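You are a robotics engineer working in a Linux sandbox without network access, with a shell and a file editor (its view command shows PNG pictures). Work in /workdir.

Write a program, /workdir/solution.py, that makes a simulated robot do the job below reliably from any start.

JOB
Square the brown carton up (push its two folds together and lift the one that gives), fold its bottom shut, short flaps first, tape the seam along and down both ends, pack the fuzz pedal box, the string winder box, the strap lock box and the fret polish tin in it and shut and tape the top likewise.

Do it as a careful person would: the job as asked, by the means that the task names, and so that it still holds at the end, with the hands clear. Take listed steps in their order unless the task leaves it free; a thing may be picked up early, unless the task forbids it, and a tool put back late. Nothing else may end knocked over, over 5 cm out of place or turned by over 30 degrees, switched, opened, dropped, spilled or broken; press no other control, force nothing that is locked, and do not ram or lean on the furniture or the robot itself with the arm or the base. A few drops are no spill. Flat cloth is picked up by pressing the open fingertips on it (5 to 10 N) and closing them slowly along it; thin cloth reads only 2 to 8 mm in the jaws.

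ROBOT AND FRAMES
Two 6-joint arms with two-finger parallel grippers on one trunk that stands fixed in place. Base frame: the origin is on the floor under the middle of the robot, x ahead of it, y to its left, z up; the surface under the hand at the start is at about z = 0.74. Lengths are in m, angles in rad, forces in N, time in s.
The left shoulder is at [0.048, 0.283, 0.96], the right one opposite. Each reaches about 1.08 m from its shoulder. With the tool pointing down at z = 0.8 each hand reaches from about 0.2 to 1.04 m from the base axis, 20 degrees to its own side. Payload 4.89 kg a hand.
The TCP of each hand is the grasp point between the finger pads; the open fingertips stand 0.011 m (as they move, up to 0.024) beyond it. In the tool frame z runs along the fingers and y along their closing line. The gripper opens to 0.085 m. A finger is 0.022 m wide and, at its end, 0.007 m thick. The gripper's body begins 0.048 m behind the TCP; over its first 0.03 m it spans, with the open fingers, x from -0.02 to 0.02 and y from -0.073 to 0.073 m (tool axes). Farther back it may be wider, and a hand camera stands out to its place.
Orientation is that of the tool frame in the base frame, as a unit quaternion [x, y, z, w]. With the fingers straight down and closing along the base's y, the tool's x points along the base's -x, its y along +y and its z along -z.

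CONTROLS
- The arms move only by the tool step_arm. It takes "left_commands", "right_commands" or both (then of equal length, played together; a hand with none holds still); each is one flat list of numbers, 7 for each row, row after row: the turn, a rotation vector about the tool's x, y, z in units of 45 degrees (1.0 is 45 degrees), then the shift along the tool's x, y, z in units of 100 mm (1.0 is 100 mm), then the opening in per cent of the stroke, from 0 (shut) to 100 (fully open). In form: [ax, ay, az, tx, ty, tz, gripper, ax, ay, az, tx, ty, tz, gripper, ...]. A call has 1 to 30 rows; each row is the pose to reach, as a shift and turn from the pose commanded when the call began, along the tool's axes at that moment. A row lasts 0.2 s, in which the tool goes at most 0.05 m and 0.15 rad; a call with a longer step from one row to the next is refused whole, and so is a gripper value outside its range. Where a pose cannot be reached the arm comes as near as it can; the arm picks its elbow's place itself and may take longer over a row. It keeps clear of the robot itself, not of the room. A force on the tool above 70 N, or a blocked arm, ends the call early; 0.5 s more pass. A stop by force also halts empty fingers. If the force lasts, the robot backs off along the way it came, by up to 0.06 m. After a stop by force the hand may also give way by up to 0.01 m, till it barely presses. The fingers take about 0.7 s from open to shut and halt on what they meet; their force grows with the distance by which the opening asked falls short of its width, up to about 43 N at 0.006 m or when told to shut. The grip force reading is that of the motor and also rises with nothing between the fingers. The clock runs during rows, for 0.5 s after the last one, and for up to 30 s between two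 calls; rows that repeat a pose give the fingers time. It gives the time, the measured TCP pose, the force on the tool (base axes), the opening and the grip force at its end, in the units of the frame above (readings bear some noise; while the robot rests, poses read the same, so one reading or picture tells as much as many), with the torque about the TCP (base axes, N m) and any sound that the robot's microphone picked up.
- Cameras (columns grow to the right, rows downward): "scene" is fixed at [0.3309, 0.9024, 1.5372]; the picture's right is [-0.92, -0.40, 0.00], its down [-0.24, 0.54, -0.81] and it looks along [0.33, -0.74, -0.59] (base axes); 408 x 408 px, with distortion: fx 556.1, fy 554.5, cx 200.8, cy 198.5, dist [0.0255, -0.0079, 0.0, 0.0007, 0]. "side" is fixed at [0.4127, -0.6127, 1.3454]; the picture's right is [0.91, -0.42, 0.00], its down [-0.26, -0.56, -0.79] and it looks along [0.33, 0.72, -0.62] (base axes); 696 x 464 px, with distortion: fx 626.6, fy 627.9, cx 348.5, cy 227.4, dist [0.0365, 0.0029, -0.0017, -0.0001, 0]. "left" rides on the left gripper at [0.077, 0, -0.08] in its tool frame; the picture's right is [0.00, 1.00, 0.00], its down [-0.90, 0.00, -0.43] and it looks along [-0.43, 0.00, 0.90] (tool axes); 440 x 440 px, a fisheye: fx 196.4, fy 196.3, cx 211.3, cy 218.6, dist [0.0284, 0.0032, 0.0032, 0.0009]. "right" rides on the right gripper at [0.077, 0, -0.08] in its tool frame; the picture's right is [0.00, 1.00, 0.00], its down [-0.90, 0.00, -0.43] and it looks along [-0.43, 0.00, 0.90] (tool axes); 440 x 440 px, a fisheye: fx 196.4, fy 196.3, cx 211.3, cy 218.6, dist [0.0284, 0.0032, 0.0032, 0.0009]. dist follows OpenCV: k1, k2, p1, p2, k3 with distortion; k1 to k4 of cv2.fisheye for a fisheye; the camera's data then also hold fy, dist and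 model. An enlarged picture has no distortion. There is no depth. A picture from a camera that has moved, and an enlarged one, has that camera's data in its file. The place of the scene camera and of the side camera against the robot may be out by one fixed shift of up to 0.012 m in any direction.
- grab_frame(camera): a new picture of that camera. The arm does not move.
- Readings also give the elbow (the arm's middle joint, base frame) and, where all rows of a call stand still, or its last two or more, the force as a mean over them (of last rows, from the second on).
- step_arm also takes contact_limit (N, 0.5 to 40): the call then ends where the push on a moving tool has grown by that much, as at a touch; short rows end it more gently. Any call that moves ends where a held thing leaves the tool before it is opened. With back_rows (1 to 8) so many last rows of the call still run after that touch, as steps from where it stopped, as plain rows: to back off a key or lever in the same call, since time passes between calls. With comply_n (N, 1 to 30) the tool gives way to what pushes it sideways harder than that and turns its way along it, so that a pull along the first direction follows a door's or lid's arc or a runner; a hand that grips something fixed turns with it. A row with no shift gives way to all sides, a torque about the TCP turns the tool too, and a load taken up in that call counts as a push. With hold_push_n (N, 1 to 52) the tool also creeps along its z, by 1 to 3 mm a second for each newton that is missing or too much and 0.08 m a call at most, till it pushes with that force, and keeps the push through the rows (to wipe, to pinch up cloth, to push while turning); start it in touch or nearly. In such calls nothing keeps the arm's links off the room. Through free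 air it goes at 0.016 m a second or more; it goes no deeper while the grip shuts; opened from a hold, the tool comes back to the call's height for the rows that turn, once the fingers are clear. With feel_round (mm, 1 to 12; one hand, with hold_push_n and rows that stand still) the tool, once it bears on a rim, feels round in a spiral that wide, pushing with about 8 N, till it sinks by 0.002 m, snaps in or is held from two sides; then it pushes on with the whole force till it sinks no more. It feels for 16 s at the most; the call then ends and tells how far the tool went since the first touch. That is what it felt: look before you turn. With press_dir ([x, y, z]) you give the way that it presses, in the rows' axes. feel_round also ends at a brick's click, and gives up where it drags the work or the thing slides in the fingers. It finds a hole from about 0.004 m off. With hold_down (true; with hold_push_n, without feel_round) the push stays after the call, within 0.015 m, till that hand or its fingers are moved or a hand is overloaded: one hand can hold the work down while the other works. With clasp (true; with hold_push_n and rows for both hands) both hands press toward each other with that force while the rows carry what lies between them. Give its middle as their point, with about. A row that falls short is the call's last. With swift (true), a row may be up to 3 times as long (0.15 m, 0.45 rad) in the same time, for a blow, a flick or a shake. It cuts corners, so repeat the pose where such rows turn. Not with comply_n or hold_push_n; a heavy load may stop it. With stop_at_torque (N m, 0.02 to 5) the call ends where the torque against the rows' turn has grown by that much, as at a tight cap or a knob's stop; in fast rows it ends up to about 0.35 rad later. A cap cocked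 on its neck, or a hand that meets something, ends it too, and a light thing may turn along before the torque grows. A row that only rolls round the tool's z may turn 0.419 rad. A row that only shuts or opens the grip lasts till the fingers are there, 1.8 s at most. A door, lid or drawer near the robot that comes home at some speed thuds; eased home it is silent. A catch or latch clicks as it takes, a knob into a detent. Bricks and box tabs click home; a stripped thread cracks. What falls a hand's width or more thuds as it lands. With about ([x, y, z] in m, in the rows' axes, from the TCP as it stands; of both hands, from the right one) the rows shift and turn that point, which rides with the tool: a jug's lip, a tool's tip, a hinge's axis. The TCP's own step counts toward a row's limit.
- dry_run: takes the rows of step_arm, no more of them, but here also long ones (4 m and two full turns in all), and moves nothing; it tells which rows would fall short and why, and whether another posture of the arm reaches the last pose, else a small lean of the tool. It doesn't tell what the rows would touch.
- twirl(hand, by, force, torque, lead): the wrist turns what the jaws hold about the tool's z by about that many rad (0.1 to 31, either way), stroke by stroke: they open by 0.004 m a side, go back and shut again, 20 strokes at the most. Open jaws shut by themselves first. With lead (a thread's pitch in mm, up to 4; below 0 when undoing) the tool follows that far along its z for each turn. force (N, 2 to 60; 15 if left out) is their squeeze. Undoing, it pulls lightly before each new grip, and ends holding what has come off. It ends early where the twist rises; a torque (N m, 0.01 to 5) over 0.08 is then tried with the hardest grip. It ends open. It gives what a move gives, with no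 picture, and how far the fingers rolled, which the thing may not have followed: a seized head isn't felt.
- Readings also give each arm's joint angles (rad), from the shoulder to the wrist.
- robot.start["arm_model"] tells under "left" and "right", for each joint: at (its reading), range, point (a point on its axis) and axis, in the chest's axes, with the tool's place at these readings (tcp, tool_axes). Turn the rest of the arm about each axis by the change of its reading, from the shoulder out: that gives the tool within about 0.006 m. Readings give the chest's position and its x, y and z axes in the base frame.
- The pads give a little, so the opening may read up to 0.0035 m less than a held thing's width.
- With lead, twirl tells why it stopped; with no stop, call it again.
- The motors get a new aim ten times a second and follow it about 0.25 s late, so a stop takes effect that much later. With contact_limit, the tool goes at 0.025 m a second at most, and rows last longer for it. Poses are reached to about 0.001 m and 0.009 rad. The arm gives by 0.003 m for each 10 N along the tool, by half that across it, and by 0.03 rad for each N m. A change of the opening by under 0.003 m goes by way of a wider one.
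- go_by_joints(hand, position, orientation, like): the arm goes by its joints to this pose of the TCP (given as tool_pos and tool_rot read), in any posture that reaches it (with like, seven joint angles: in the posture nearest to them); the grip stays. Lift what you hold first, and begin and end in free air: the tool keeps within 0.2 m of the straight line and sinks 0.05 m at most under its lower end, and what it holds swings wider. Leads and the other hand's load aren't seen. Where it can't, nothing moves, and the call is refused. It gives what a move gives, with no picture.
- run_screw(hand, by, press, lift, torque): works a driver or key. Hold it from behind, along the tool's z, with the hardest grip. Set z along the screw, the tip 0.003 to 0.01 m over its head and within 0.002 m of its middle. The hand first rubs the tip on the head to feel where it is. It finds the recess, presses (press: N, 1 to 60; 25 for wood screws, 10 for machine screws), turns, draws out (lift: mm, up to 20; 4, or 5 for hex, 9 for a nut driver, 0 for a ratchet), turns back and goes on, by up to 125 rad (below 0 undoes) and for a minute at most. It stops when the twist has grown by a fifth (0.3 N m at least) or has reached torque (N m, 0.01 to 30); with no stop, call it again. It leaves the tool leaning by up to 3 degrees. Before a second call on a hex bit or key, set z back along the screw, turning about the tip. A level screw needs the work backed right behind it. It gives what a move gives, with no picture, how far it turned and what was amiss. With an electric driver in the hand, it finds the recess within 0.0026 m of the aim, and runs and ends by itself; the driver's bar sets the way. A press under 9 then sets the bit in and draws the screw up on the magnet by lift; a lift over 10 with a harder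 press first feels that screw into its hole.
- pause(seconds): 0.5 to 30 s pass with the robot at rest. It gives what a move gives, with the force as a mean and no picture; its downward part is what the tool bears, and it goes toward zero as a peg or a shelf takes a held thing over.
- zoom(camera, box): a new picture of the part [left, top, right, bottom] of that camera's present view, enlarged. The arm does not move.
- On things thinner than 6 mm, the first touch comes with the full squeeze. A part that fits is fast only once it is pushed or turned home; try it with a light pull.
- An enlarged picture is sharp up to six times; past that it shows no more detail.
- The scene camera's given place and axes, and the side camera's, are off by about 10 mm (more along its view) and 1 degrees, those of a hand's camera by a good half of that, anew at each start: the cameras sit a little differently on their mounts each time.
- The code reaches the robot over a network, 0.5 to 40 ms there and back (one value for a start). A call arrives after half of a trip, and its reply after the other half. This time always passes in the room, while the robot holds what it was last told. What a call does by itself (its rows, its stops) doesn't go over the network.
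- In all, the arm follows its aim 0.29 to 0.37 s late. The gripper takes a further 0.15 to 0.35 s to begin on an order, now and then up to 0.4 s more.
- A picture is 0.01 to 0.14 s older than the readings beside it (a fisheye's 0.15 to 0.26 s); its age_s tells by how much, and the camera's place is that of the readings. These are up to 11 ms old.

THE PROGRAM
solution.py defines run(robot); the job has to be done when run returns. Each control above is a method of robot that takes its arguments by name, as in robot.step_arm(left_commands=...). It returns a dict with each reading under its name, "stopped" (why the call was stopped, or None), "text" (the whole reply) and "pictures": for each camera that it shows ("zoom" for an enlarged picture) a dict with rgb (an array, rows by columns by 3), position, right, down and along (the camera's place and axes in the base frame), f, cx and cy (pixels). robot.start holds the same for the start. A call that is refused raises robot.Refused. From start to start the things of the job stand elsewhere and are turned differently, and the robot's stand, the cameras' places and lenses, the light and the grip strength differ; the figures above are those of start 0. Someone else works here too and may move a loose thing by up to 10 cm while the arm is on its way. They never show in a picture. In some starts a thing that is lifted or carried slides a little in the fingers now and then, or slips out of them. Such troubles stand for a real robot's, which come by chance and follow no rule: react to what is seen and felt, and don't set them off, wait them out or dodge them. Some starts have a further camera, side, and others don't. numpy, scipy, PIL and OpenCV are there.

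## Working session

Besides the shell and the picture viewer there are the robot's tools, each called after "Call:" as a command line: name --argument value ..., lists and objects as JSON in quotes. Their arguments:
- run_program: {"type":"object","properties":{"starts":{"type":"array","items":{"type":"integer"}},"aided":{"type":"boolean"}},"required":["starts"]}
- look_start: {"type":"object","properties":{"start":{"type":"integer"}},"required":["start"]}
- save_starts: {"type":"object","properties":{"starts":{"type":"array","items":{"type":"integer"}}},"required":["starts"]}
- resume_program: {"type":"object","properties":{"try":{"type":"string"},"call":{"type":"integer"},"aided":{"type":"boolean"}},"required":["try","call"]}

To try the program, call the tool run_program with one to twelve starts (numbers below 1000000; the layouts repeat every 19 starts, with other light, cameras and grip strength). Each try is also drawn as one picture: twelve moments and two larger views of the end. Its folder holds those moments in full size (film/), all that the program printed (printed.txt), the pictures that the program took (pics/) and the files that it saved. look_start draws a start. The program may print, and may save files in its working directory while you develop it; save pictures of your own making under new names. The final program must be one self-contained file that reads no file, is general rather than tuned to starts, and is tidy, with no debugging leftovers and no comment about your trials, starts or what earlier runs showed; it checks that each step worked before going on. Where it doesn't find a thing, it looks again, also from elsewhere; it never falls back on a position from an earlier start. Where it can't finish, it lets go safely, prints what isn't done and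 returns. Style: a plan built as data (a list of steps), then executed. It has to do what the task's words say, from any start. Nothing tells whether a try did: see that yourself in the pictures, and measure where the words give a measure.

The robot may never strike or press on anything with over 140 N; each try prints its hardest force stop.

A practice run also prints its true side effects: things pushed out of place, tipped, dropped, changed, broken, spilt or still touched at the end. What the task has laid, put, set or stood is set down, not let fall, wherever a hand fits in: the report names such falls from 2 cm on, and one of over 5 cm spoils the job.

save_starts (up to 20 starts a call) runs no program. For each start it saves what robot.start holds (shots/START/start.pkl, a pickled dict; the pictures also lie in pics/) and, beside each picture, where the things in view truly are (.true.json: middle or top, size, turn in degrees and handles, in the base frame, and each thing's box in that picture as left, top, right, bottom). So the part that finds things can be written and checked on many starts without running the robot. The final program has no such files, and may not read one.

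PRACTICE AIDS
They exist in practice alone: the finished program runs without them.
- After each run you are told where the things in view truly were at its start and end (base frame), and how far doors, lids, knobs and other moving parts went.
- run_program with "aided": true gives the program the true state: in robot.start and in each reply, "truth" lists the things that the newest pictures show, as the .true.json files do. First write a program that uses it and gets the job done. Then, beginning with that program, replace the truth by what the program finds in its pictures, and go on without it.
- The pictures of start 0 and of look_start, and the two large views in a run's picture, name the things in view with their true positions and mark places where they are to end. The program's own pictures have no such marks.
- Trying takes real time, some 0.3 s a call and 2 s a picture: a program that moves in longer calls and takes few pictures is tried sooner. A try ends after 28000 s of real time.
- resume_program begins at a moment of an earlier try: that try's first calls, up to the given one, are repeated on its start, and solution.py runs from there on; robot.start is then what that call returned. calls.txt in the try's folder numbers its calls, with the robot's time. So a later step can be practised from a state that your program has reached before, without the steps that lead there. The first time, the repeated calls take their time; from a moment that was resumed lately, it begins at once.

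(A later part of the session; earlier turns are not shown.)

Call:
run_program --starts '[381,383,384,386,387,390,392,393,394,397]' --aided true

```text
start 381: the program ran to its end; ended at 1199 s after 391 calls; force stops 0; side effects: none; picture: runs/063_start381/film.png
truly, at the start (base frame, m): brown carton middle [0.863, -0.08, 0.742], turned -90.0 degrees; fuzz pedal box middle [0.797, 0.112, 0.761], turned -80.0 degrees; brown carton inside top [0.818, -0.08, 0.813], turned -90.0 degrees; string winder box middle [0.946, 0.247, 0.755], turned -16.0 degrees; strap lock box middle [0.838, 0.244, 0.753], turned -99.0 degrees; fret polish tin middle [0.924, 0.17, 0.755], turned -105.0 degrees; bridge saddle middle [0.64, 0.305, 0.749], turned -90.0 degrees; bridge saddle middle [0.64, 0.36, 0.749], turned -90.0 degrees; bridge saddle middle [0.64, 0.415, 0.749], turned -90.0 degrees; bass knob middle [0.696, 0.305, 0.749], turned -90.0 degrees; bridge thumb nut middle [0.696, 0.36, 0.75], turned -90.0 degrees; bridge thumb nut middle [0.696, 0.415, 0.75], turned -90.0 degrees; bridge saddle middle [0.64, 0.47, 0.749], turned -90.0 degrees; bass knob middle [0.752, 0.36, 0.749], turned -90.0 degrees; bridge thumb nut middle [0.696, 0.47, 0.75], turned -90.0 degrees; bass knob middle [0.752, 0.415, 0.749], turned -90.0 degrees
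truly, at the end (base frame, m): brown carton middle [0.816, -0.186, 0.792], turned 168.0 degrees; fuzz pedal box middle [0.875, -0.082, 0.768], turned -12.0 degrees; brown carton inside top [0.831, -0.116, 0.748], turned 168.0 degrees; string winder box middle [0.861, -0.155, 0.762], turned -11.0 degrees; strap lock box middle [0.761, -0.148, 0.76], turned 167.0 degrees; fret polish tin middle [0.789, -0.083, 0.762], turned -125.0 degrees; brown carton front top flap middle [0.824, -0.151, 0.843], turned to 90.1 degrees (shut 90.0, open 0.0); brown carton back top flap middle [0.833, -0.079, 0.843], turned to 90.2 degrees (shut 90.0, open 0.0); brown carton right top flap middle [0.764, -0.1, 0.839], turned to 89.9 degrees (shut 90.0, open 0.0); brown carton left top flap middle [0.893, -0.13, 0.839], turned to 89.9 degrees (shut 90.0, open 0.0); brown carton back wall middle [0.841, -0.044, 0.792], turned to 92.4 degrees (shut 90.0, open 0.0); brown carton right wall middle [0.729, -0.094, 0.792], turned to 87.6 degrees (shut 90.0, open 0.0); brown carton left wall middle [0.928, -0.136, 0.792], turned to 87.6 degrees (shut 90.0, open 0.0); brown carton front bottom flap middle [0.824, -0.151, 0.742], turned to 90.0 degrees (shut 90.0, open 0.0); brown carton back bottom flap middle [0.833, -0.079, 0.742], turned to 90.0 degrees (shut 90.0, open 0.0); red tape gun middle [0.908, -0.422, 0.769], turned 6.0 degrees
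truly, parts that move: brown carton back bottom flap turns from 90 (shut) to 0 (open) degrees: 0 at the start, -1.4 to 90.3 on the way, 90 at the end; brown carton right bottom flap turns from 90 (shut) to 0 (open) degrees: -0 at the start, -0 to 112.5 on the way, 89.7 at the end; brown carton left wall turns from 90 (shut) to 0 (open) degrees: 2 at the start, 2 to 133.9 on the way, 87.6 at the end; brown carton right wall turns from 90 (shut) to 0 (open) degrees: 2 at the start, 2 to 133.9 on the way, 87.6 at the end; brown carton left top flap turns from 90 (shut) to 0 (open) degrees: 0 at the start, 0 to 116.6 on the way, 89.9 at the end; brown carton left bottom flap turns from 90 (shut) to 0 (open) degrees: 0 at the start, 0 to 115.2 on the way, 89.7 at the end; brown carton back wall turns from 90 (shut) to 0 (open) degrees: 178 at the start, 46.1 to 178 on the way, 92.4 at the end; brown carton right top flap turns from 90 (shut) to 0 (open) degrees: -0 at the start, -1.5 to 120.1 on the way, 89.9 at the end
The carton is packed, shut and taped.

start 383: the program ran to its end; ended at 1150 s after 379 calls; force stops 0; side effects: none; picture: runs/063_start383/film.png
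truly, at the start (base frame, m): brown carton middle [0.763, -0.08, 0.742], turned -90.0 degrees; fuzz pedal box middle [0.7, 0.09, 0.761], turned 0.0 degrees; brown carton inside top [0.718, -0.08, 0.813], turned -90.0 degrees; string winder box middle [0.815, 0.076, 0.755], turned -90.0 degrees; strap lock box middle [0.892, 0.174, 0.753], turned 130.0 degrees; fret polish tin middle [0.63, 0.202, 0.755], turned -30.0 degrees; brown carton back bottom flap middle [0.677, -0.22, 0.751], turned to 0.0 degrees (shut 90.0, open 0.0); brown carton right bottom flap middle [0.681, -0.25, 0.744], turned to -0.0 degrees (shut 90.0, open 0.0); brown carton back wall middle [0.763, -0.22, 0.751], turned to 178.0 degrees (shut 90.0, open 0.0); brown carton right wall middle [0.763, -0.25, 0.744], turned to 2.0 degrees (shut 90.0, open 0.0); bass knob middle [0.652, 0.36, 0.749], turned -90.0 degrees; brown carton back top flap middle [0.849, -0.22, 0.751], turned to 0.0 degrees (shut 90.0, open 0.0); brown carton right top flap middle [0.845, -0.25, 0.744], turned to -0.0 degrees (shut 90.0, open 0.0); bass knob middle [0.596, 0.305, 0.749], turned -90.0 degrees; thumb rest middle [0.76, 0.385, 0.749], turned 0.0 degrees; brown carton front bottom flap middle [0.677, -0.08, 0.742], turned to 0.0 degrees (shut 90.0, open 0.0)
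truly, at the end (base frame, m): brown carton middle [0.709, -0.185, 0.792], turned 168.0 degrees; fuzz pedal box middle [0.769, -0.081, 0.768], turned -13.0 degrees; brown carton inside top [0.724, -0.115, 0.748], turned 168.0 degrees; string winder box middle [0.756, -0.154, 0.762], turned 167.0 degrees; strap lock box middle [0.659, -0.147, 0.76], turned 165.0 degrees; fret polish tin middle [0.68, -0.08, 0.762], turned -58.0 degrees; brown carton back top flap middle [0.726, -0.078, 0.843], turned to 90.2 degrees (shut 90.0, open 0.0); brown carton front top flap middle [0.716, -0.15, 0.843], turned to 90.2 degrees (shut 90.0, open 0.0); brown carton right top flap middle [0.656, -0.099, 0.839], turned to 89.9 degrees (shut 90.0, open 0.0); brown carton left top flap middle [0.785, -0.129, 0.839], turned to 89.9 degrees (shut 90.0, open 0.0); brown carton back wall middle [0.733, -0.043, 0.792], turned to 92.5 degrees (shut 90.0, open 0.0); brown carton right wall middle [0.621, -0.093, 0.792], turned to 87.5 degrees (shut 90.0, open 0.0); brown carton left wall middle [0.82, -0.135, 0.792], turned to 87.5 degrees (shut 90.0, open 0.0); brown carton back bottom flap middle [0.725, -0.078, 0.742], turned to 90.0 degrees (shut 90.0, open 0.0); brown carton front bottom flap middle [0.716, -0.15, 0.742], turned to 90.0 degrees (shut 90.0, open 0.0); brown carton right bottom flap middle [0.656, -0.099, 0.745], turned to 89.7 degrees (shut 90.0, open 0.0)
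truly, parts that move: brown carton back bottom flap turns from 90 (shut) to 0 (open) degrees: 0 at the start, -1.5 to 90.4 on the way, 90 at the end; brown carton right bottom flap turns from 90 (shut) to 0 (open) degrees: -0 at the start, -0 to 114.3 on the way, 89.7 at the end; brown carton back wall turns from 90 (shut) to 0 (open) degrees: 178 at the start, 47.2 to 178 on the way, 92.5 at the end; brown carton right wall turns from 90 (shut) to 0 (open) degrees: 2 at the start, 2 to 132.8 on the way, 87.5 at the end; brown carton back top flap turns from 90 (shut) to 0 (open) degrees: 0 at the start, -1.4 to 90.3 on the way, 90.2 at the end; brown carton right top flap turns from 90 (shut) to 0 (open) degrees: -0 at the start, -0 to 119.2 on the way, 89.9 at the end; brown carton front bottom flap turns from 90 (shut) to 0 (open) degrees: 0 at the start, -0.5 to 90.4 on the way, 90 at the end; brown carton left wall turns from 90 (shut) to 0 (open) degrees: 2 at the start, 2 to 132.8 on the way, 87.5 at the end
The carton is packed, shut and taped.

start 384: the program ran to its end; ended at 1167 s after 385 calls; force stops 0; side effects: none; picture: runs/063_start384/film.png
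truly, at the start (base frame, m): brown carton middle [0.679, -0.085, 0.742], turned -76.0 degrees; fuzz pedal box middle [0.652, 0.091, 0.761], turned 162.0 degrees; brown carton inside top [0.636, -0.095, 0.813], turned -76.0 degrees; string winder box middle [0.819, 0.131, 0.755], turned -101.0 degrees; strap lock box middle [0.59, 0.22, 0.753], turned -123.0 degrees; fret polish tin middle [0.705, 0.182, 0.755], turned 10.0 degrees; bass knob middle [0.546, 0.305, 0.749], turned -90.0 degrees; bridge thumb nut middle [0.546, 0.36, 0.75], turned -90.0 degrees; bridge saddle middle [0.49, 0.305, 0.749], turned -90.0 degrees; bass knob middle [0.602, 0.36, 0.749], turned -90.0 degrees; bridge saddle middle [0.49, 0.36, 0.749], turned -90.0 degrees; bridge thumb nut middle [0.546, 0.415, 0.75], turned -90.0 degrees; bass knob middle [0.602, 0.415, 0.749], turned -90.0 degrees; bridge saddle middle [0.49, 0.415, 0.749], turned -90.0 degrees; brown carton back bottom flap middle [0.628, -0.241, 0.751], turned to 0.0 degrees (shut 90.0, open 0.0); brown carton front bottom flap middle [0.595, -0.105, 0.742], turned to 0.0 degrees (shut 90.0, open 0.0)
truly, at the end (base frame, m): brown carton middle [0.654, -0.208, 0.792], turned 163.0 degrees; fuzz pedal box middle [0.719, -0.109, 0.768], turned 162.0 degrees; brown carton inside top [0.675, -0.139, 0.748], turned 163.0 degrees; string winder box middle [0.704, -0.181, 0.762], turned 164.0 degrees; strap lock box middle [0.61, -0.167, 0.76], turned 161.0 degrees; fret polish tin middle [0.635, -0.1, 0.762], turned 65.0 degrees; brown carton front top flap middle [0.664, -0.174, 0.843], turned to 90.2 degrees (shut 90.0, open 0.0); brown carton back top flap middle [0.681, -0.103, 0.843], turned to 90.3 degrees (shut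 90.0, open 0.0); brown carton right top flap middle [0.61, -0.117, 0.839], turned to 89.9 degrees (shut 90.0, open 0.0); brown carton left top flap middle [0.735, -0.159, 0.839], turned to 89.9 degrees (shut 90.0, open 0.0); brown carton back wall middle [0.691, -0.069, 0.792], turned to 92.4 degrees (shut 90.0, open 0.0); brown carton right wall middle [0.575, -0.108, 0.792], turned to 87.6 degrees (shut 90.0, open 0.0); brown carton left wall middle [0.77, -0.169, 0.792], turned to 87.6 degrees (shut 90.0, open 0.0); brown carton front bottom flap middle [0.664, -0.174, 0.742], turned to 90.0 degrees (shut 90.0, open 0.0); brown carton back bottom flap middle [0.681, -0.103, 0.742], turned to 90.0 degrees (shut 90.0, open 0.0); red tape gun middle [0.756, -0.449, 0.769], turned -2.0 degrees
truly, parts that move: brown carton back bottom flap turns from 90 (shut) to 0 (open) degrees: 0 at the start, -1.4 to 90.4 on the way, 90 at the end; brown carton front bottom flap turns from 90 (shut) to 0 (open) degrees: 0 at the start, -0.8 to 90.3 on the way, 90 at the end; brown carton right bottom flap turns from 90 (shut) to 0 (open) degrees: -0 at the start, -0 to 113.4 on the way, 89.7 at the end; brown carton back wall turns from 90 (shut) to 0 (open) degrees: 178 at the start, 46.3 to 178 on the way, 92.4 at the end; brown carton right wall turns from 90 (shut) to 0 (open) degrees: 2 at the start, 2 to 133.7 on the way, 87.6 at the end; brown carton right top flap turns from 90 (shut) to 0 (open) degrees: -0 at the start, -0 to 118 on the way, 89.9 at the end; brown carton back top flap turns from 90 (shut) to 0 (open) degrees: 0 at the start, -1.4 to 90.3 on the way, 90.3 at the end; brown carton left top flap turns from 90 (shut) to 0 (open) degrees: 0 at the start,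 0 to 114.4 on the way, 89.9 at the end
The carton is packed, shut and taped.

start 386: the program ran to its end; ended at 1247 s after 410 calls; force stops 0; side effects: none; picture: runs/063_start386/film.png
truly, at the start (base frame, m): brown carton middle [0.813, -0.13, 0.742], turned -90.0 degrees; fuzz pedal box middle [0.75, 0.04, 0.761], turned 0.0 degrees; brown carton inside top [0.768, -0.13, 0.813], turned -90.0 degrees; string winder box middle [0.921, 0.155, 0.755], turned 74.0 degrees; strap lock box middle [0.736, 0.175, 0.753], turned -157.0 degrees; fret polish tin middle [0.84, 0.125, 0.755], turned -90.0 degrees; bridge saddle middle [0.59, 0.255, 0.749], turned -90.0 degrees; bass knob middle [0.646, 0.255, 0.749], turned -90.0 degrees; bridge saddle middle [0.59, 0.31, 0.749], turned -90.0 degrees; bridge thumb nut middle [0.646, 0.31, 0.75], turned -90.0 degrees; bridge saddle middle [0.59, 0.365, 0.749], turned -90.0 degrees; bridge thumb nut middle [0.646, 0.365, 0.75], turned -90.0 degrees; bass knob middle [0.702, 0.31, 0.749], turned -90.0 degrees; bridge saddle middle [0.59, 0.42, 0.749], turned -90.0 degrees; bass knob middle [0.702, 0.365, 0.749], turned -90.0 degrees; bridge thumb nut middle [0.646, 0.42, 0.75], turned -90.0 degrees
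truly, at the end (base frame, m): brown carton middle [0.773, -0.235, 0.792], turned 168.0 degrees; fuzz pedal box middle [0.832, -0.131, 0.768], turned -12.0 degrees; brown carton inside top [0.788, -0.165, 0.748], turned 168.0 degrees; string winder box middle [0.819, -0.204, 0.762], turned -13.0 degrees; strap lock box middle [0.72, -0.197, 0.76], turned 166.0 degrees; fret polish tin middle [0.746, -0.131, 0.762], turned -65.0 degrees; brown carton front top flap middle [0.78, -0.2, 0.843], turned to 90.2 degrees (shut 90.0, open 0.0); brown carton back top flap middle [0.79, -0.128, 0.843], turned to 90.3 degrees (shut 90.0, open 0.0); brown carton right top flap middle [0.721, -0.149, 0.839], turned to 90.0 degrees (shut 90.0, open 0.0); brown carton left top flap middle [0.85, -0.179, 0.839], turned to 90.0 degrees (shut 90.0, open 0.0); brown carton back wall middle [0.798, -0.093, 0.792], turned to 92.4 degrees (shut 90.0, open 0.0); brown carton right wall middle [0.686, -0.143, 0.792], turned to 87.6 degrees (shut 90.0, open 0.0); brown carton left wall middle [0.885, -0.186, 0.792], turned to 87.6 degrees (shut 90.0, open 0.0); brown carton front bottom flap middle [0.78, -0.2, 0.742], turned to 90.0 degrees (shut 90.0, open 0.0); brown carton back bottom flap middle [0.79, -0.128, 0.742], turned to 90.0 degrees (shut 90.0, open 0.0); red tape gun middle [0.862, -0.471, 0.769], turned 5.0 degrees
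truly, parts that move: brown carton back bottom flap turns from 90 (shut) to 0 (open) degrees: 0 at the start, -1.4 to 90.4 on the way, 90 at the end; brown carton right bottom flap turns from 90 (shut) to 0 (open) degrees: -0 at the start, -0 to 113.4 on the way, 89.7 at the end; brown carton back wall turns from 90 (shut) to 0 (open) degrees: 178 at the start, 46.6 to 178 on the way, 92.4 at the end; brown carton right wall turns from 90 (shut) to 0 (open) degrees: 2 at the start, 2 to 133.5 on the way, 87.6 at the end; brown carton left wall turns from 90 (shut) to 0 (open) degrees: 2 at the start, 2 to 133.4 on the way, 87.6 at the end; brown carton left top flap turns from 90 (shut) to 0 (open) degrees: 0 at the start, 0 to 117.2 on the way, 90 at the end; brown carton right top flap turns from 90 (shut) to 0 (open) degrees: -0 at the start, -0 to 117.7 on the way, 90 at the end; brown carton left bottom flap turns from 90 (shut) to 0 (open) degrees: 0 at the start, 0 to 116.8 on the way, 89.7 at the end
pack the fuzz pedal box: what the left hand held slipped out
The carton is packed, shut and taped.

start 387: the program ran to its end; ended at 1171 s after 380 calls; force stops 0; side effects: none; picture: runs/063_start387/film.png
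truly, at the start (base frame, m): fuzz pedal box middle [0.632, 0.159, 0.761], turned -98.0 degrees; brown carton inside top [0.655, -0.023, 0.813], turned -105.0 degrees; string winder box middle [0.868, 0.226, 0.755], turned -4.0 degrees; strap lock box middle [0.717, 0.165, 0.753], turned 72.0 degrees; fret polish tin middle [0.759, 0.255, 0.755], turned -179.0 degrees; brown carton back bottom flap middle [0.578, -0.147, 0.751], turned to 0.0 degrees (shut 90.0, open 0.0); bass knob middle [0.546, 0.355, 0.749], turned -90.0 degrees; brown carton right bottom flap middle [0.574, -0.177, 0.744], turned to -0.0 degrees (shut 90.0, open 0.0); bridge saddle middle [0.49, 0.355, 0.749], turned -90.0 degrees; bridge thumb nut middle [0.546, 0.41, 0.75], turned -90.0 degrees; brown carton back wall middle [0.662, -0.17, 0.751], turned to 178.0 degrees (shut 90.0, open 0.0); bridge saddle middle [0.49, 0.41, 0.749], turned -90.0 degrees; bass knob middle [0.602, 0.41, 0.749], turned -90.0 degrees; brown carton right wall middle [0.654, -0.199, 0.744], turned to 2.0 degrees (shut 90.0, open 0.0); brown carton front bottom flap middle [0.615, -0.012, 0.742], turned to 0.0 degrees (shut 90.0, open 0.0); bridge thumb nut middle [0.546, 0.465, 0.75], turned -90.0 degrees
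truly, at the end (base frame, m): brown carton middle [0.677, -0.138, 0.792], turned 168.0 degrees; fuzz pedal box middle [0.737, -0.034, 0.768], turned -12.0 degrees; brown carton inside top [0.691, -0.068, 0.748], turned 168.0 degrees; string winder box middle [0.722, -0.106, 0.762], turned -12.0 degrees; strap lock box middle [0.625, -0.102, 0.76], turned -12.0 degrees; fret polish tin middle [0.649, -0.035, 0.762], turned 142.0 degrees; brown carton front top flap middle [0.684, -0.103, 0.843], turned to 90.2 degrees (shut 90.0, open 0.0); brown carton back top flap middle [0.692, -0.031, 0.843], turned to 90.3 degrees (shut 90.0, open 0.0); brown carton right top flap middle [0.624, -0.052, 0.839], turned to 90.0 degrees (shut 90.0, open 0.0); brown carton left top flap middle [0.753, -0.082, 0.839], turned to 90.0 degrees (shut 90.0, open 0.0); brown carton back wall middle [0.7, 0.004, 0.792], turned to 92.6 degrees (shut 90.0, open 0.0); brown carton right wall middle [0.588, -0.046, 0.792], turned to 87.4 degrees (shut 90.0, open 0.0); brown carton left wall middle [0.788, -0.088, 0.792], turned to 87.4 degrees (shut 90.0, open 0.0); brown carton front bottom flap middle [0.684, -0.103, 0.742], turned to 90.0 degrees (shut 90.0, open 0.0); brown carton back bottom flap middle [0.692, -0.031, 0.742], turned to 90.0 degrees (shut 90.0, open 0.0); brown carton left bottom flap middle [0.753, -0.082, 0.745], turned to 89.7 degrees (shut 90.0, open 0.0)
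truly, parts that move: brown carton back bottom flap turns from 90 (shut) to 0 (open) degrees: 0 at the start, -1.5 to 90.3 on the way, 90 at the end; brown carton right bottom flap turns from 90 (shut) to 0 (open) degrees: -0 at the start, -0 to 113.9 on the way, 89.7 at the end; brown carton back wall turns from 90 (shut) to 0 (open) degrees: 178 at the start, 46.2 to 178 on the way, 92.6 at the end; brown carton right wall turns from 90 (shut) to 0 (open) degrees: 2 at the start, 2 to 133.8 on the way, 87.4 at the end; brown carton front bottom flap turns from 90 (shut) to 0 (open) degrees: 0 at the start, -0.5 to 90.3 on the way, 90 at the end; brown carton right top flap turns from 90 (shut) to 0 (open) degrees: -0 at the start, -0 to 118.6 on the way, 90 at the end; brown carton left bottom flap turns from 90 (shut) to 0 (open) degrees: 0 at the start, 0 to 113.8 on the way, 89.7 at the end; brown carton back top flap turns from 90 (shut) to 0 (open) degrees: 0 at the start, -1.4 to 90.4 on the way, 90.3 at the end
The carton is packed, shut and taped.

start 390: the program ran to its end; ended at 471 s after 149 calls; force stops 0; side effects: none; picture: runs/063_start390/film.png
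truly, at the start (base frame, m): brown carton middle [0.713, -0.18, 0.742], turned -90.0 degrees; fuzz pedal box middle [0.65, -0.01, 0.761], turned 0.0 degrees; brown carton inside top [0.668, -0.18, 0.813], turned -90.0 degrees; string winder box middle [0.79, -0.01, 0.755], turned 0.0 degrees; strap lock box middle [0.639, 0.146, 0.753], turned -157.0 degrees; fret polish tin middle [0.819, 0.099, 0.755], turned 24.0 degrees; brown carton back bottom flap middle [0.627, -0.32, 0.751], turned to 0.0 degrees (shut 90.0, open 0.0); brown carton right bottom flap middle [0.631, -0.35, 0.744], turned to -0.0 degrees (shut 90.0, open 0.0); bass knob middle [0.546, 0.205, 0.749], turned -90.0 degrees; bridge saddle middle [0.49, 0.205, 0.749], turned -90.0 degrees; bridge thumb nut middle [0.546, 0.26, 0.75], turned -90.0 degrees; bridge saddle middle [0.49, 0.26, 0.749], turned -90.0 degrees; brown carton back wall middle [0.713, -0.32, 0.751], turned to 178.0 degrees (shut 90.0, open 0.0); bass knob middle [0.602, 0.26, 0.749], turned -90.0 degrees; brown carton right wall middle [0.713, -0.35, 0.744], turned to 2.0 degrees (shut 90.0, open 0.0); bridge thumb nut middle [0.546, 0.315, 0.75], turned -90.0 degrees
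truly, at the end (base frame, m): brown carton middle [0.339, -0.279, 0.058], turned -136.0 degrees; fuzz pedal box middle [0.648, -0.002, 0.761], turned -8.0 degrees; brown carton inside top [0.29, -0.229, 0.011], turned -136.0 degrees; string winder box middle [0.79, -0.01, 0.755], turned 0.0 degrees; strap lock box middle [0.639, 0.146, 0.753], turned -157.0 degrees; fret polish tin middle [0.819, 0.099, 0.755], turned 24.0 degrees; red tape gun middle [0.779, -0.521, 0.769], turned 5.0 degrees; carton leaflet middle [0.95, -0.25, 0.873], turned -90.0 degrees
truly, parts that move: brown carton back bottom flap turns from 90 (shut) to 0 (open) degrees: 0 at the start, -1.4 to 90.4 on the way, 89.9 at the end; brown carton right bottom flap turns from 90 (shut) to 0 (open) degrees: -0 at the start, -0 to 113.7 on the way, 89.7 at the end; brown carton back wall turns from 90 (shut) to 0 (open) degrees: 178 at the start, 46.6 to 178 on the way, 92.8 at the end; brown carton right wall turns from 90 (shut) to 0 (open) degrees: 2 at the start, 2 to 133.4 on the way, 87.2 at the end; brown carton back top flap turns from 90 (shut) to 0 (open) degrees: 0 at the start, -0.1 to 2.2 on the way, 0.8 at the end; brown carton front bottom flap turns from 90 (shut) to 0 (open) degrees: 0 at the start, 0 to 90.3 on the way, 90.3 at the end; brown carton left wall turns from 90 (shut) to 0 (open) degrees: 2 at the start, 2 to 133.4 on the way, 87.3 at the end; brown carton left top flap turns from 90 (shut) to 0 (open) degrees: 0 at the start, 0 to 1.3 on the way, 1.3 at the end
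tape the bottom: the left hand found nothing firm to press on
Stopped at 'tape the bottom': the carton is not to be seen as it should be.
Not done: tape the bottom; have the tape gun back in its place after the bottom; tip the carton on its end; tip it on its bottom; find the things to pack; slide the carton toward them; pack the fuzz pedal box; make room beside the fuzz pedal box; pack the string winder box; pack the strap lock box; make room beside the strap lock box; pack the fret polish tin; turn the carton for taping its top; fold the far short flap of the top; fold the near short flap of the top; fold the long flaps of the top; take the tape gun for the top; tape the top; have the tape gun back in its place after the top.

start 392: the program ran to its end; ended at 1161 s after 382 calls; force stops 0; side effects: none; picture: runs/063_start392/film.png
truly, at the start (base frame, m): brown carton middle [0.718, -0.23, 0.742], turned -88.0 degrees; fuzz pedal box middle [0.79, -0.061, 0.761], turned -15.0 degrees; brown carton inside top [0.674, -0.232, 0.813], turned -88.0 degrees; string winder box middle [0.826, 0.07, 0.755], turned 63.0 degrees; strap lock box middle [0.674, 0.029, 0.753], turned -131.0 degrees; fret polish tin middle [0.947, 0.005, 0.755], turned 91.0 degrees; bass knob middle [0.596, 0.155, 0.749], turned -90.0 degrees; bridge saddle middle [0.54, 0.155, 0.749], turned -90.0 degrees; bridge thumb nut middle [0.596, 0.21, 0.75], turned -90.0 degrees; bass knob middle [0.652, 0.21, 0.749], turned -90.0 degrees; brown carton back bottom flap middle [0.638, -0.373, 0.751], turned to 0.0 degrees (shut 90.0, open 0.0); bridge saddle middle [0.54, 0.21, 0.749], turned -90.0 degrees; brown carton right bottom flap middle [0.643, -0.403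, 0.744], turned to -0.0 degrees (shut 90.0, open 0.0); brown carton back wall middle [0.724, -0.37, 0.751], turned to 178.0 degrees (shut 90.0, open 0.0); brown carton front bottom flap middle [0.632, -0.233, 0.742], turned to 0.0 degrees (shut 90.0, open 0.0); bridge thumb nut middle [0.596, 0.265, 0.75], turned -90.0 degrees
truly, at the end (base frame, m): brown carton middle [0.726, -0.323, 0.792], turned 159.0 degrees; fuzz pedal box middle [0.802, -0.229, 0.768], turned -21.0 degrees; brown carton inside top [0.752, -0.256, 0.748], turned 159.0 degrees; string winder box middle [0.782, -0.301, 0.762], turned -21.0 degrees; strap lock box middle [0.68, -0.279, 0.76], turned 159.0 degrees; fret polish tin middle [0.715, -0.216, 0.762], turned 132.0 degrees; brown carton back top flap middle [0.764, -0.222, 0.843], turned to 90.3 degrees (shut 90.0, open 0.0); brown carton front top flap middle [0.739, -0.29, 0.843], turned to 90.2 degrees (shut 90.0, open 0.0); brown carton right top flap middle [0.69, -0.232, 0.839], turned to 90.0 degrees (shut 90.0, open 0.0); brown carton left top flap middle [0.813, -0.279, 0.839], turned to 90.0 degrees (shut 90.0, open 0.0); brown carton back wall middle [0.776, -0.188, 0.792], turned to 90.5 degrees (shut 90.0, open 0.0); brown carton right wall middle [0.656, -0.22, 0.792], turned to 89.5 degrees (shut 90.0, open 0.0); brown carton left wall middle [0.847, -0.292, 0.792], turned to 89.5 degrees (shut 90.0, open 0.0); brown carton back bottom flap middle [0.764, -0.222, 0.742], turned to 90.0 degrees (shut 90.0, open 0.0); brown carton front bottom flap middle [0.739, -0.29, 0.742], turned to 90.0 degrees (shut 90.0, open 0.0); brown carton left bottom flap middle [0.813, -0.279, 0.745], turned to 89.7 degrees (shut 90.0,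 open 0.0)
truly, parts that move: brown carton back bottom flap turns from 90 (shut) to 0 (open) degrees: 0 at the start, -1.5 to 90.4 on the way, 90 at the end; brown carton right bottom flap turns from 90 (shut) to 0 (open) degrees: -0 at the start, -0 to 114.1 on the way, 89.7 at the end; brown carton back wall turns from 90 (shut) to 0 (open) degrees: 178 at the start, 47.8 to 178 on the way, 90.5 at the end; brown carton front bottom flap turns from 90 (shut) to 0 (open) degrees: 0 at the start, -0.8 to 90.3 on the way, 90 at the end; brown carton left wall turns from 90 (shut) to 0 (open) degrees: 2 at the start, 2 to 132.2 on the way, 89.5 at the end; brown carton right wall turns from 90 (shut) to 0 (open) degrees: 2 at the start, 2 to 132.2 on the way, 89.5 at the end; brown carton left top flap turns from 90 (shut) to 0 (open) degrees: 0 at the start, -0.2 to 117.1 on the way, 90 at the end; brown carton left bottom flap turns from 90 (shut) to 0 (open) degrees: 0 at the start, 0 to 113.3 on the way, 89.7 at the end
The carton is packed, shut and taped.

start 393: the program ran to its end; ended at 1185 s after 384 calls; force stops 0; side effects: none; picture: runs/063_start393/film.png
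truly, at the start (base frame, m): brown carton middle [0.809, -0.157, 0.742], turned -81.0 degrees; fuzz pedal box middle [0.832, 0.07, 0.761], turned 17.0 degrees; brown carton inside top [0.765, -0.164, 0.813], turned -81.0 degrees; string winder box middle [0.984, 0.09, 0.755], turned 150.0 degrees; strap lock box middle [0.761, 0.194, 0.753], turned -20.0 degrees; fret polish tin middle [0.879, 0.17, 0.755], turned -38.0 degrees; bridge thumb nut middle [0.696, 0.365, 0.75], turned -90.0 degrees; bridge thumb nut middle [0.696, 0.31, 0.75], turned -90.0 degrees; bass knob middle [0.752, 0.365, 0.749], turned -90.0 degrees; bass knob middle [0.752, 0.31, 0.749], turned -90.0 degrees; bridge thumb nut middle [0.696, 0.42, 0.75], turned -90.0 degrees; bridge saddle middle [0.64, 0.365, 0.749], turned -90.0 degrees; bridge saddle middle [0.64, 0.31, 0.749], turned -90.0 degrees; bass knob middle [0.752, 0.42, 0.749], turned -90.0 degrees; bass knob middle [0.696, 0.255, 0.749], turned -90.0 degrees; bridge saddle middle [0.64, 0.42, 0.749], turned -90.0 degrees
truly, at the end (base frame, m): brown carton middle [0.823, -0.292, 0.792], turned 169.0 degrees; fuzz pedal box middle [0.882, -0.187, 0.768], turned -11.0 degrees; brown carton inside top [0.836, -0.221, 0.748], turned 169.0 degrees; string winder box middle [0.872, -0.26, 0.762], turned 170.0 degrees; strap lock box middle [0.776, -0.255, 0.76], turned -14.0 degrees; fret polish tin middle [0.797, -0.188, 0.762], turned -69.0 degrees; brown carton front top flap middle [0.83, -0.257, 0.843], turned to 90.1 degrees (shut 90.0, open 0.0); brown carton back top flap middle [0.839, -0.185, 0.843], turned to 90.3 degrees (shut 90.0, open 0.0); brown carton right top flap middle [0.77, -0.207, 0.839], turned to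 89.9 degrees (shut 90.0, open 0.0); brown carton left top flap middle [0.899, -0.234, 0.839], turned to 89.9 degrees (shut 90.0, open 0.0); brown carton back wall middle [0.846, -0.15, 0.792], turned to 91.8 degrees (shut 90.0, open 0.0); brown carton right wall middle [0.734, -0.201, 0.792], turned to 88.2 degrees (shut 90.0, open 0.0); brown carton left wall middle [0.934, -0.24, 0.792], turned to 88.2 degrees (shut 90.0, open 0.0); brown carton front bottom flap middle [0.83, -0.257, 0.742], turned to 90.0 degrees (shut 90.0, open 0.0); brown carton back bottom flap middle [0.839, -0.185, 0.742], turned to 90.0 degrees (shut 90.0, open 0.0); red tape gun middle [0.936, -0.517, 0.769], turned 12.0 degrees
truly, parts that move: brown carton back bottom flap turns from 90 (shut) to 0 (open) degrees: 0 at the start, -1.4 to 90.3 on the way, 90 at the end; brown carton right bottom flap turns from 90 (shut) to 0 (open) degrees: -0 at the start, -0 to 113.3 on the way, 89.7 at the end; brown carton back wall turns from 90 (shut) to 0 (open) degrees: 178 at the start, 48.4 to 178 on the way, 91.8 at the end; brown carton front bottom flap turns from 90 (shut) to 0 (open) degrees: 0 at the start, -1 to 90.3 on the way, 90 at the end; brown carton left bottom flap turns from 90 (shut) to 0 (open) degrees: 0 at the start, 0 to 114.5 on the way, 89.7 at the end; brown carton left top flap turns from 90 (shut) to 0 (open) degrees: 0 at the start, -0.2 to 115.4 on the way, 89.9 at the end; brown carton right wall turns from 90 (shut) to 0 (open) degrees: 2 at the start, 2 to 131.6 on the way, 88.2 at the end; brown carton left wall turns from 90 (shut) to 0 (open) degrees: 2 at the start, 2 to 131.6 on the way, 88.2 at the end
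The carton is packed, shut and taped.

start 394: the program ran to its end; ended at 317 s after 93 calls; force stops 0; side effects: none; picture: runs/063_start394/film.png
truly, at the start (base frame, m): brown carton middle [0.848, -0.121, 0.742], turned -103.0 degrees; fuzz pedal box middle [0.797, 0.113, 0.761], turned 174.0 degrees; brown carton inside top [0.804, -0.111, 0.813], turned -103.0 degrees; string winder box middle [1.003, 0.124, 0.755], turned -149.0 degrees; strap lock box middle [0.796, 0.23, 0.753], turned -90.0 degrees; fret polish tin middle [0.888, 0.208, 0.755], turned -77.0 degrees; bass knob middle [0.696, 0.305, 0.749], turned -90.0 degrees; bridge thumb nut middle [0.696, 0.36, 0.75], turned -90.0 degrees; bridge saddle middle [0.64, 0.305, 0.749], turned -90.0 degrees; bass knob middle [0.752, 0.36, 0.749], turned -90.0 degrees; bridge saddle middle [0.64, 0.36, 0.749], turned -90.0 degrees; bridge thumb nut middle [0.696, 0.415, 0.75], turned -90.0 degrees; bass knob middle [0.752, 0.415, 0.749], turned -90.0 degrees; bridge saddle middle [0.64, 0.415, 0.749], turned -90.0 degrees; thumb rest middle [0.86, 0.385, 0.749], turned 0.0 degrees; bridge thumb nut middle [0.696, 0.47, 0.75], turned -90.0 degrees
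truly, at the end (base frame, m): brown carton middle [0.782, 0.066, 0.742], turned -91.0 degrees; fuzz pedal box middle [0.797, 0.195, 0.761], turned 179.0 degrees; brown carton inside top [0.737, 0.067, 0.813], turned -91.0 degrees; string winder box middle [1.003, 0.124, 0.755], turned -149.0 degrees; strap lock box middle [0.796, 0.257, 0.753], turned -91.0 degrees; fret polish tin middle [0.888, 0.208, 0.755], turned -77.0 degrees; brown carton back wall middle [0.78, -0.043, 0.833], turned to 141.4 degrees (shut 90.0, open 0.0); brown carton back bottom flap middle [0.694, -0.042, 0.833], turned to 0.0 degrees (shut 90.0, open 0.0); brown carton back top flap middle [0.866, -0.045, 0.833], turned to 0.0 degrees (shut 90.0, open 0.0); brown carton left wall middle [0.783, 0.112, 0.789], turned to 38.6 degrees (shut 90.0, open 0.0); brown carton left bottom flap middle [0.7, 0.114, 0.789], turned to 0.0 degrees (shut 90.0, open 0.0); brown carton right wall middle [0.779, -0.09, 0.786], turned to 38.6 degrees (shut 90.0, open 0.0); brown carton right bottom flap middle [0.697, -0.088, 0.786], turned to -0.0 degrees (shut 90.0, open 0.0); brown carton left top flap middle [0.865, 0.111, 0.789], turned to 0.0 degrees (shut 90.0, open 0.0); brown carton right top flap middle [0.861, -0.091, 0.786], turned to -0.0 degrees (shut 90.0, open 0.0); brown carton front bottom flap middle [0.696, 0.068, 0.742], turned to 0.1 degrees (shut 90.0, open 0.0)
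truly, parts that move: brown carton back bottom flap turns from 90 (shut) to 0 (open) degrees: 0 at the start, 0 to 0 on the way, 0 at the end; brown carton right bottom flap turns from 90 (shut) to 0 (open) degrees: -0 at the start, -0 to -0 on the way, -0 at the end; brown carton back wall turns from 90 (shut) to 0 (open) degrees: 178 at the start, 82.2 to 178 on the way, 141.4 at the end; brown carton right wall turns from 90 (shut) to 0 (open) degrees: 2 at the start, 2 to 97.8 on the way, 38.6 at the end; brown carton right top flap turns from 90 (shut) to 0 (open) degrees: -0 at the start, -0 to -0 on the way, -0 at the end; brown carton left wall turns from 90 (shut) to 0 (open) degrees: 2 at the start, 2 to 97.8 on the way, 38.6 at the end; brown carton left bottom flap turns from 90 (shut) to 0 (open) degrees: 0 at the start, 0 to 0 on the way, 0 at the end; brown carton back top flap turns from 90 (shut) to 0 (open) degrees: 0 at the start, 0 to 0 on the way, 0 at the end
Stopped at 'square the carton up': the carton is not to be seen as it should be.
Not done: square the carton up; stand it bottom up; turn the carton for taping its bottom; fold the far short flap of the bottom; fold the near short flap of the bottom; fold the long flaps of the bottom; take the tape gun for the bottom; tape the bottom; have the tape gun back in its place after the bottom; tip the carton on its end; tip it on its bottom; find the things to pack; slide the carton toward them; pack the fuzz pedal box; make room beside the fuzz pedal box; pack the string winder box; pack the strap lock box; make room beside the strap lock box; pack the fret polish tin; turn the carton for taping its top; fold the far short flap of the top; fold the near short flap of the top; fold the long flaps of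 the top; take the tape gun for the top; tape the top; have the tape gun back in its place after the top.

start 397: the program ran to its end; ended at 1174 s after 382 calls; force stops 0; side effects: none; picture: runs/063_start397/film.png
truly, at the start (base frame, m): brown carton middle [0.739, -0.225, 0.742], turned -78.0 degrees; fuzz pedal box middle [0.72, -0.042, 0.761], turned -2.0 degrees; brown carton inside top [0.695, -0.234, 0.813], turned -78.0 degrees; string winder box middle [0.906, -0.008, 0.755], turned 18.0 degrees; strap lock box middle [0.702, 0.08, 0.753], turned 113.0 degrees; fret polish tin middle [0.799, 0.04, 0.755], turned -32.0 degrees; brown carton back bottom flap middle [0.684, -0.38, 0.751], turned to 0.0 degrees (shut 90.0, open 0.0); bass knob middle [0.646, 0.155, 0.749], turned -90.0 degrees; bridge thumb nut middle [0.646, 0.21, 0.75], turned -90.0 degrees; bass knob middle [0.702, 0.21, 0.749], turned -90.0 degrees; bridge saddle middle [0.59, 0.155, 0.749], turned -90.0 degrees; bridge saddle middle [0.59, 0.21, 0.749], turned -90.0 degrees; bridge thumb nut middle [0.646, 0.265, 0.75], turned -90.0 degrees; bass knob middle [0.702, 0.265, 0.749], turned -90.0 degrees; brown carton front bottom flap middle [0.654, -0.243, 0.742], turned to 0.0 degrees (shut 90.0, open 0.0); bridge saddle middle [0.59, 0.265, 0.749], turned -90.0 degrees
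truly, at the end (base frame, m): brown carton middle [0.744, -0.371, 0.792], turned 160.0 degrees; fuzz pedal box middle [0.82, -0.277, 0.768], turned -20.0 degrees; brown carton inside top [0.768, -0.304, 0.748], turned 160.0 degrees; string winder box middle [0.797, -0.348, 0.762], turned -21.0 degrees; strap lock box middle [0.7, -0.328, 0.76], turned 158.0 degrees; fret polish tin middle [0.734, -0.264, 0.762], turned -11.0 degrees; brown carton front top flap middle [0.756, -0.338, 0.843], turned to 90.1 degrees (shut 90.0, open 0.0); brown carton back top flap middle [0.779, -0.269, 0.843], turned to 90.3 degrees (shut 90.0, open 0.0); brown carton right top flap middle [0.705, -0.28, 0.839], turned to 90.0 degrees (shut 90.0, open 0.0); brown carton left top flap middle [0.829, -0.326, 0.839], turned to 90.0 degrees (shut 90.0, open 0.0); brown carton back wall middle [0.791, -0.236, 0.792], turned to 90.8 degrees (shut 90.0, open 0.0); brown carton right wall middle [0.672, -0.268, 0.792], turned to 89.2 degrees (shut 90.0, open 0.0); brown carton left wall middle [0.863, -0.338, 0.792], turned to 89.2 degrees (shut 90.0, open 0.0); brown carton front bottom flap middle [0.756, -0.338, 0.742], turned to 90.0 degrees (shut 90.0, open 0.0); brown carton back bottom flap middle [0.779, -0.269, 0.742], turned to 90.0 degrees (shut 90.0, open 0.0); brown carton left bottom flap middle [0.829, -0.326, 0.745], turned to 89.7 degrees (shut 90.0, open 0.0)
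truly, parts that move: brown carton back bottom flap turns from 90 (shut) to 0 (open) degrees: 0 at the start, -1.4 to 90.3 on the way, 90 at the end; brown carton front bottom flap turns from 90 (shut) to 0 (open) degrees: 0 at the start, -1.1 to 90.3 on the way, 90 at the end; brown carton left bottom flap turns from 90 (shut) to 0 (open) degrees: 0 at the start, 0 to 113.6 on the way, 89.7 at the end; brown carton left top flap turns from 90 (shut) to 0 (open) degrees: 0 at the start, -0.1 to 117.1 on the way, 90 at the end; brown carton left wall turns from 90 (shut) to 0 (open) degrees: 2 at the start, 2 to 134 on the way, 89.2 at the end; brown carton right wall turns from 90 (shut) to 0 (open) degrees: 2 at the start, 2 to 134 on the way, 89.2 at the end; brown carton back wall turns from 90 (shut) to 0 (open) degrees: 178 at the start, 46 to 178 on the way, 90.8 at the end; brown carton front top flap turns from 90 (shut) to 0 (open) degrees: 0 at the start, -1.1 to 90.3 on the way, 90.1 at the end
The carton is packed, shut and taped.
```

```bash
cd /workdir; bash dv/sum 063
```

```text
runs/063_start381 == end (1918 s) 316 moves
   s4.5 s-0.6 s1.5 s7.0 s2.5 s2.4 s2.4  end s-2.4 | minshare 0.59 | NONE item-fret  | #######################... 
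runs/063_start383 == end (1889 s) 306 moves
   s1.9 s-0.5 s8.5 s2.5 s2.7 s2.4  end s-2.5 | minshare 0.65 | NONE item-fret  | #########################. 
runs/063_start384 == end (2014 s) 312 moves
   s0.7 s1.2 s8.5 s2.4 s2.4 s2.3  end s-2.4 | minshare 0.58 | NONE  | #########################. 
runs/063_start386 == end (2045 s) 328 moves
!! pack the fuzz pedal box: what the left hand held slipped out
   s7.9 s0.0 s0.6 s7.9 s2.6 s2.6 s2.5  end s-2.3 | minshare 0.70 | NONE inside-fuzz inside-fuzz inside-fuzz  | .######################### ######################.... 
runs/063_start387 == end (2029 s) 307 moves
   s0.6 s0.8 s8.3 s2.6 s2.6 s2.3  end s-2.7 | minshare 0.68 | NONE item-fret  | #######################... 
runs/063_start390 == end (646 s) 119 moves
!! tape the bottom: the left hand found nothing firm to press on
!! Stopped at 'tape the bottom': the carton is not to be seen as it should be.
   s1.1 s0.3 s7.4 s2.6 s2.6 s2.4  end s-27.4 | minshare 0.00 | NONE  | 
runs/063_start392 == end (1903 s) 309 moves
   s2.7 s-0.1 s8.2 s2.6 s2.7 s0.6  end s-0.6 | minshare 0.65 | NONE  | ######################.... 
runs/063_start393 == end (2039 s) 310 moves
   s3.2 s-0.4 s7.5 s2.4 s2.3 s1.7  end s-1.8 | minshare 0.61 | NONE item-fret  | ..######################## .###################...... 
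runs/063_start394 == end (401 s) 67 moves
!! Stopped at 'square the carton up': the carton is not to be seen as it should be.
   s49.4 s49.4 s59.6 s60.0 s51.4 s-86.4 s-15.9  end s-15.9 | minshare 0.23 | NONE  | 
runs/063_start397 == end (1867 s) 310 moves
   s0.1 s-0.5 s6.3 s2.6 s2.8 s0.9  end s-0.7 | minshare 0.67 | NONE  | 
```

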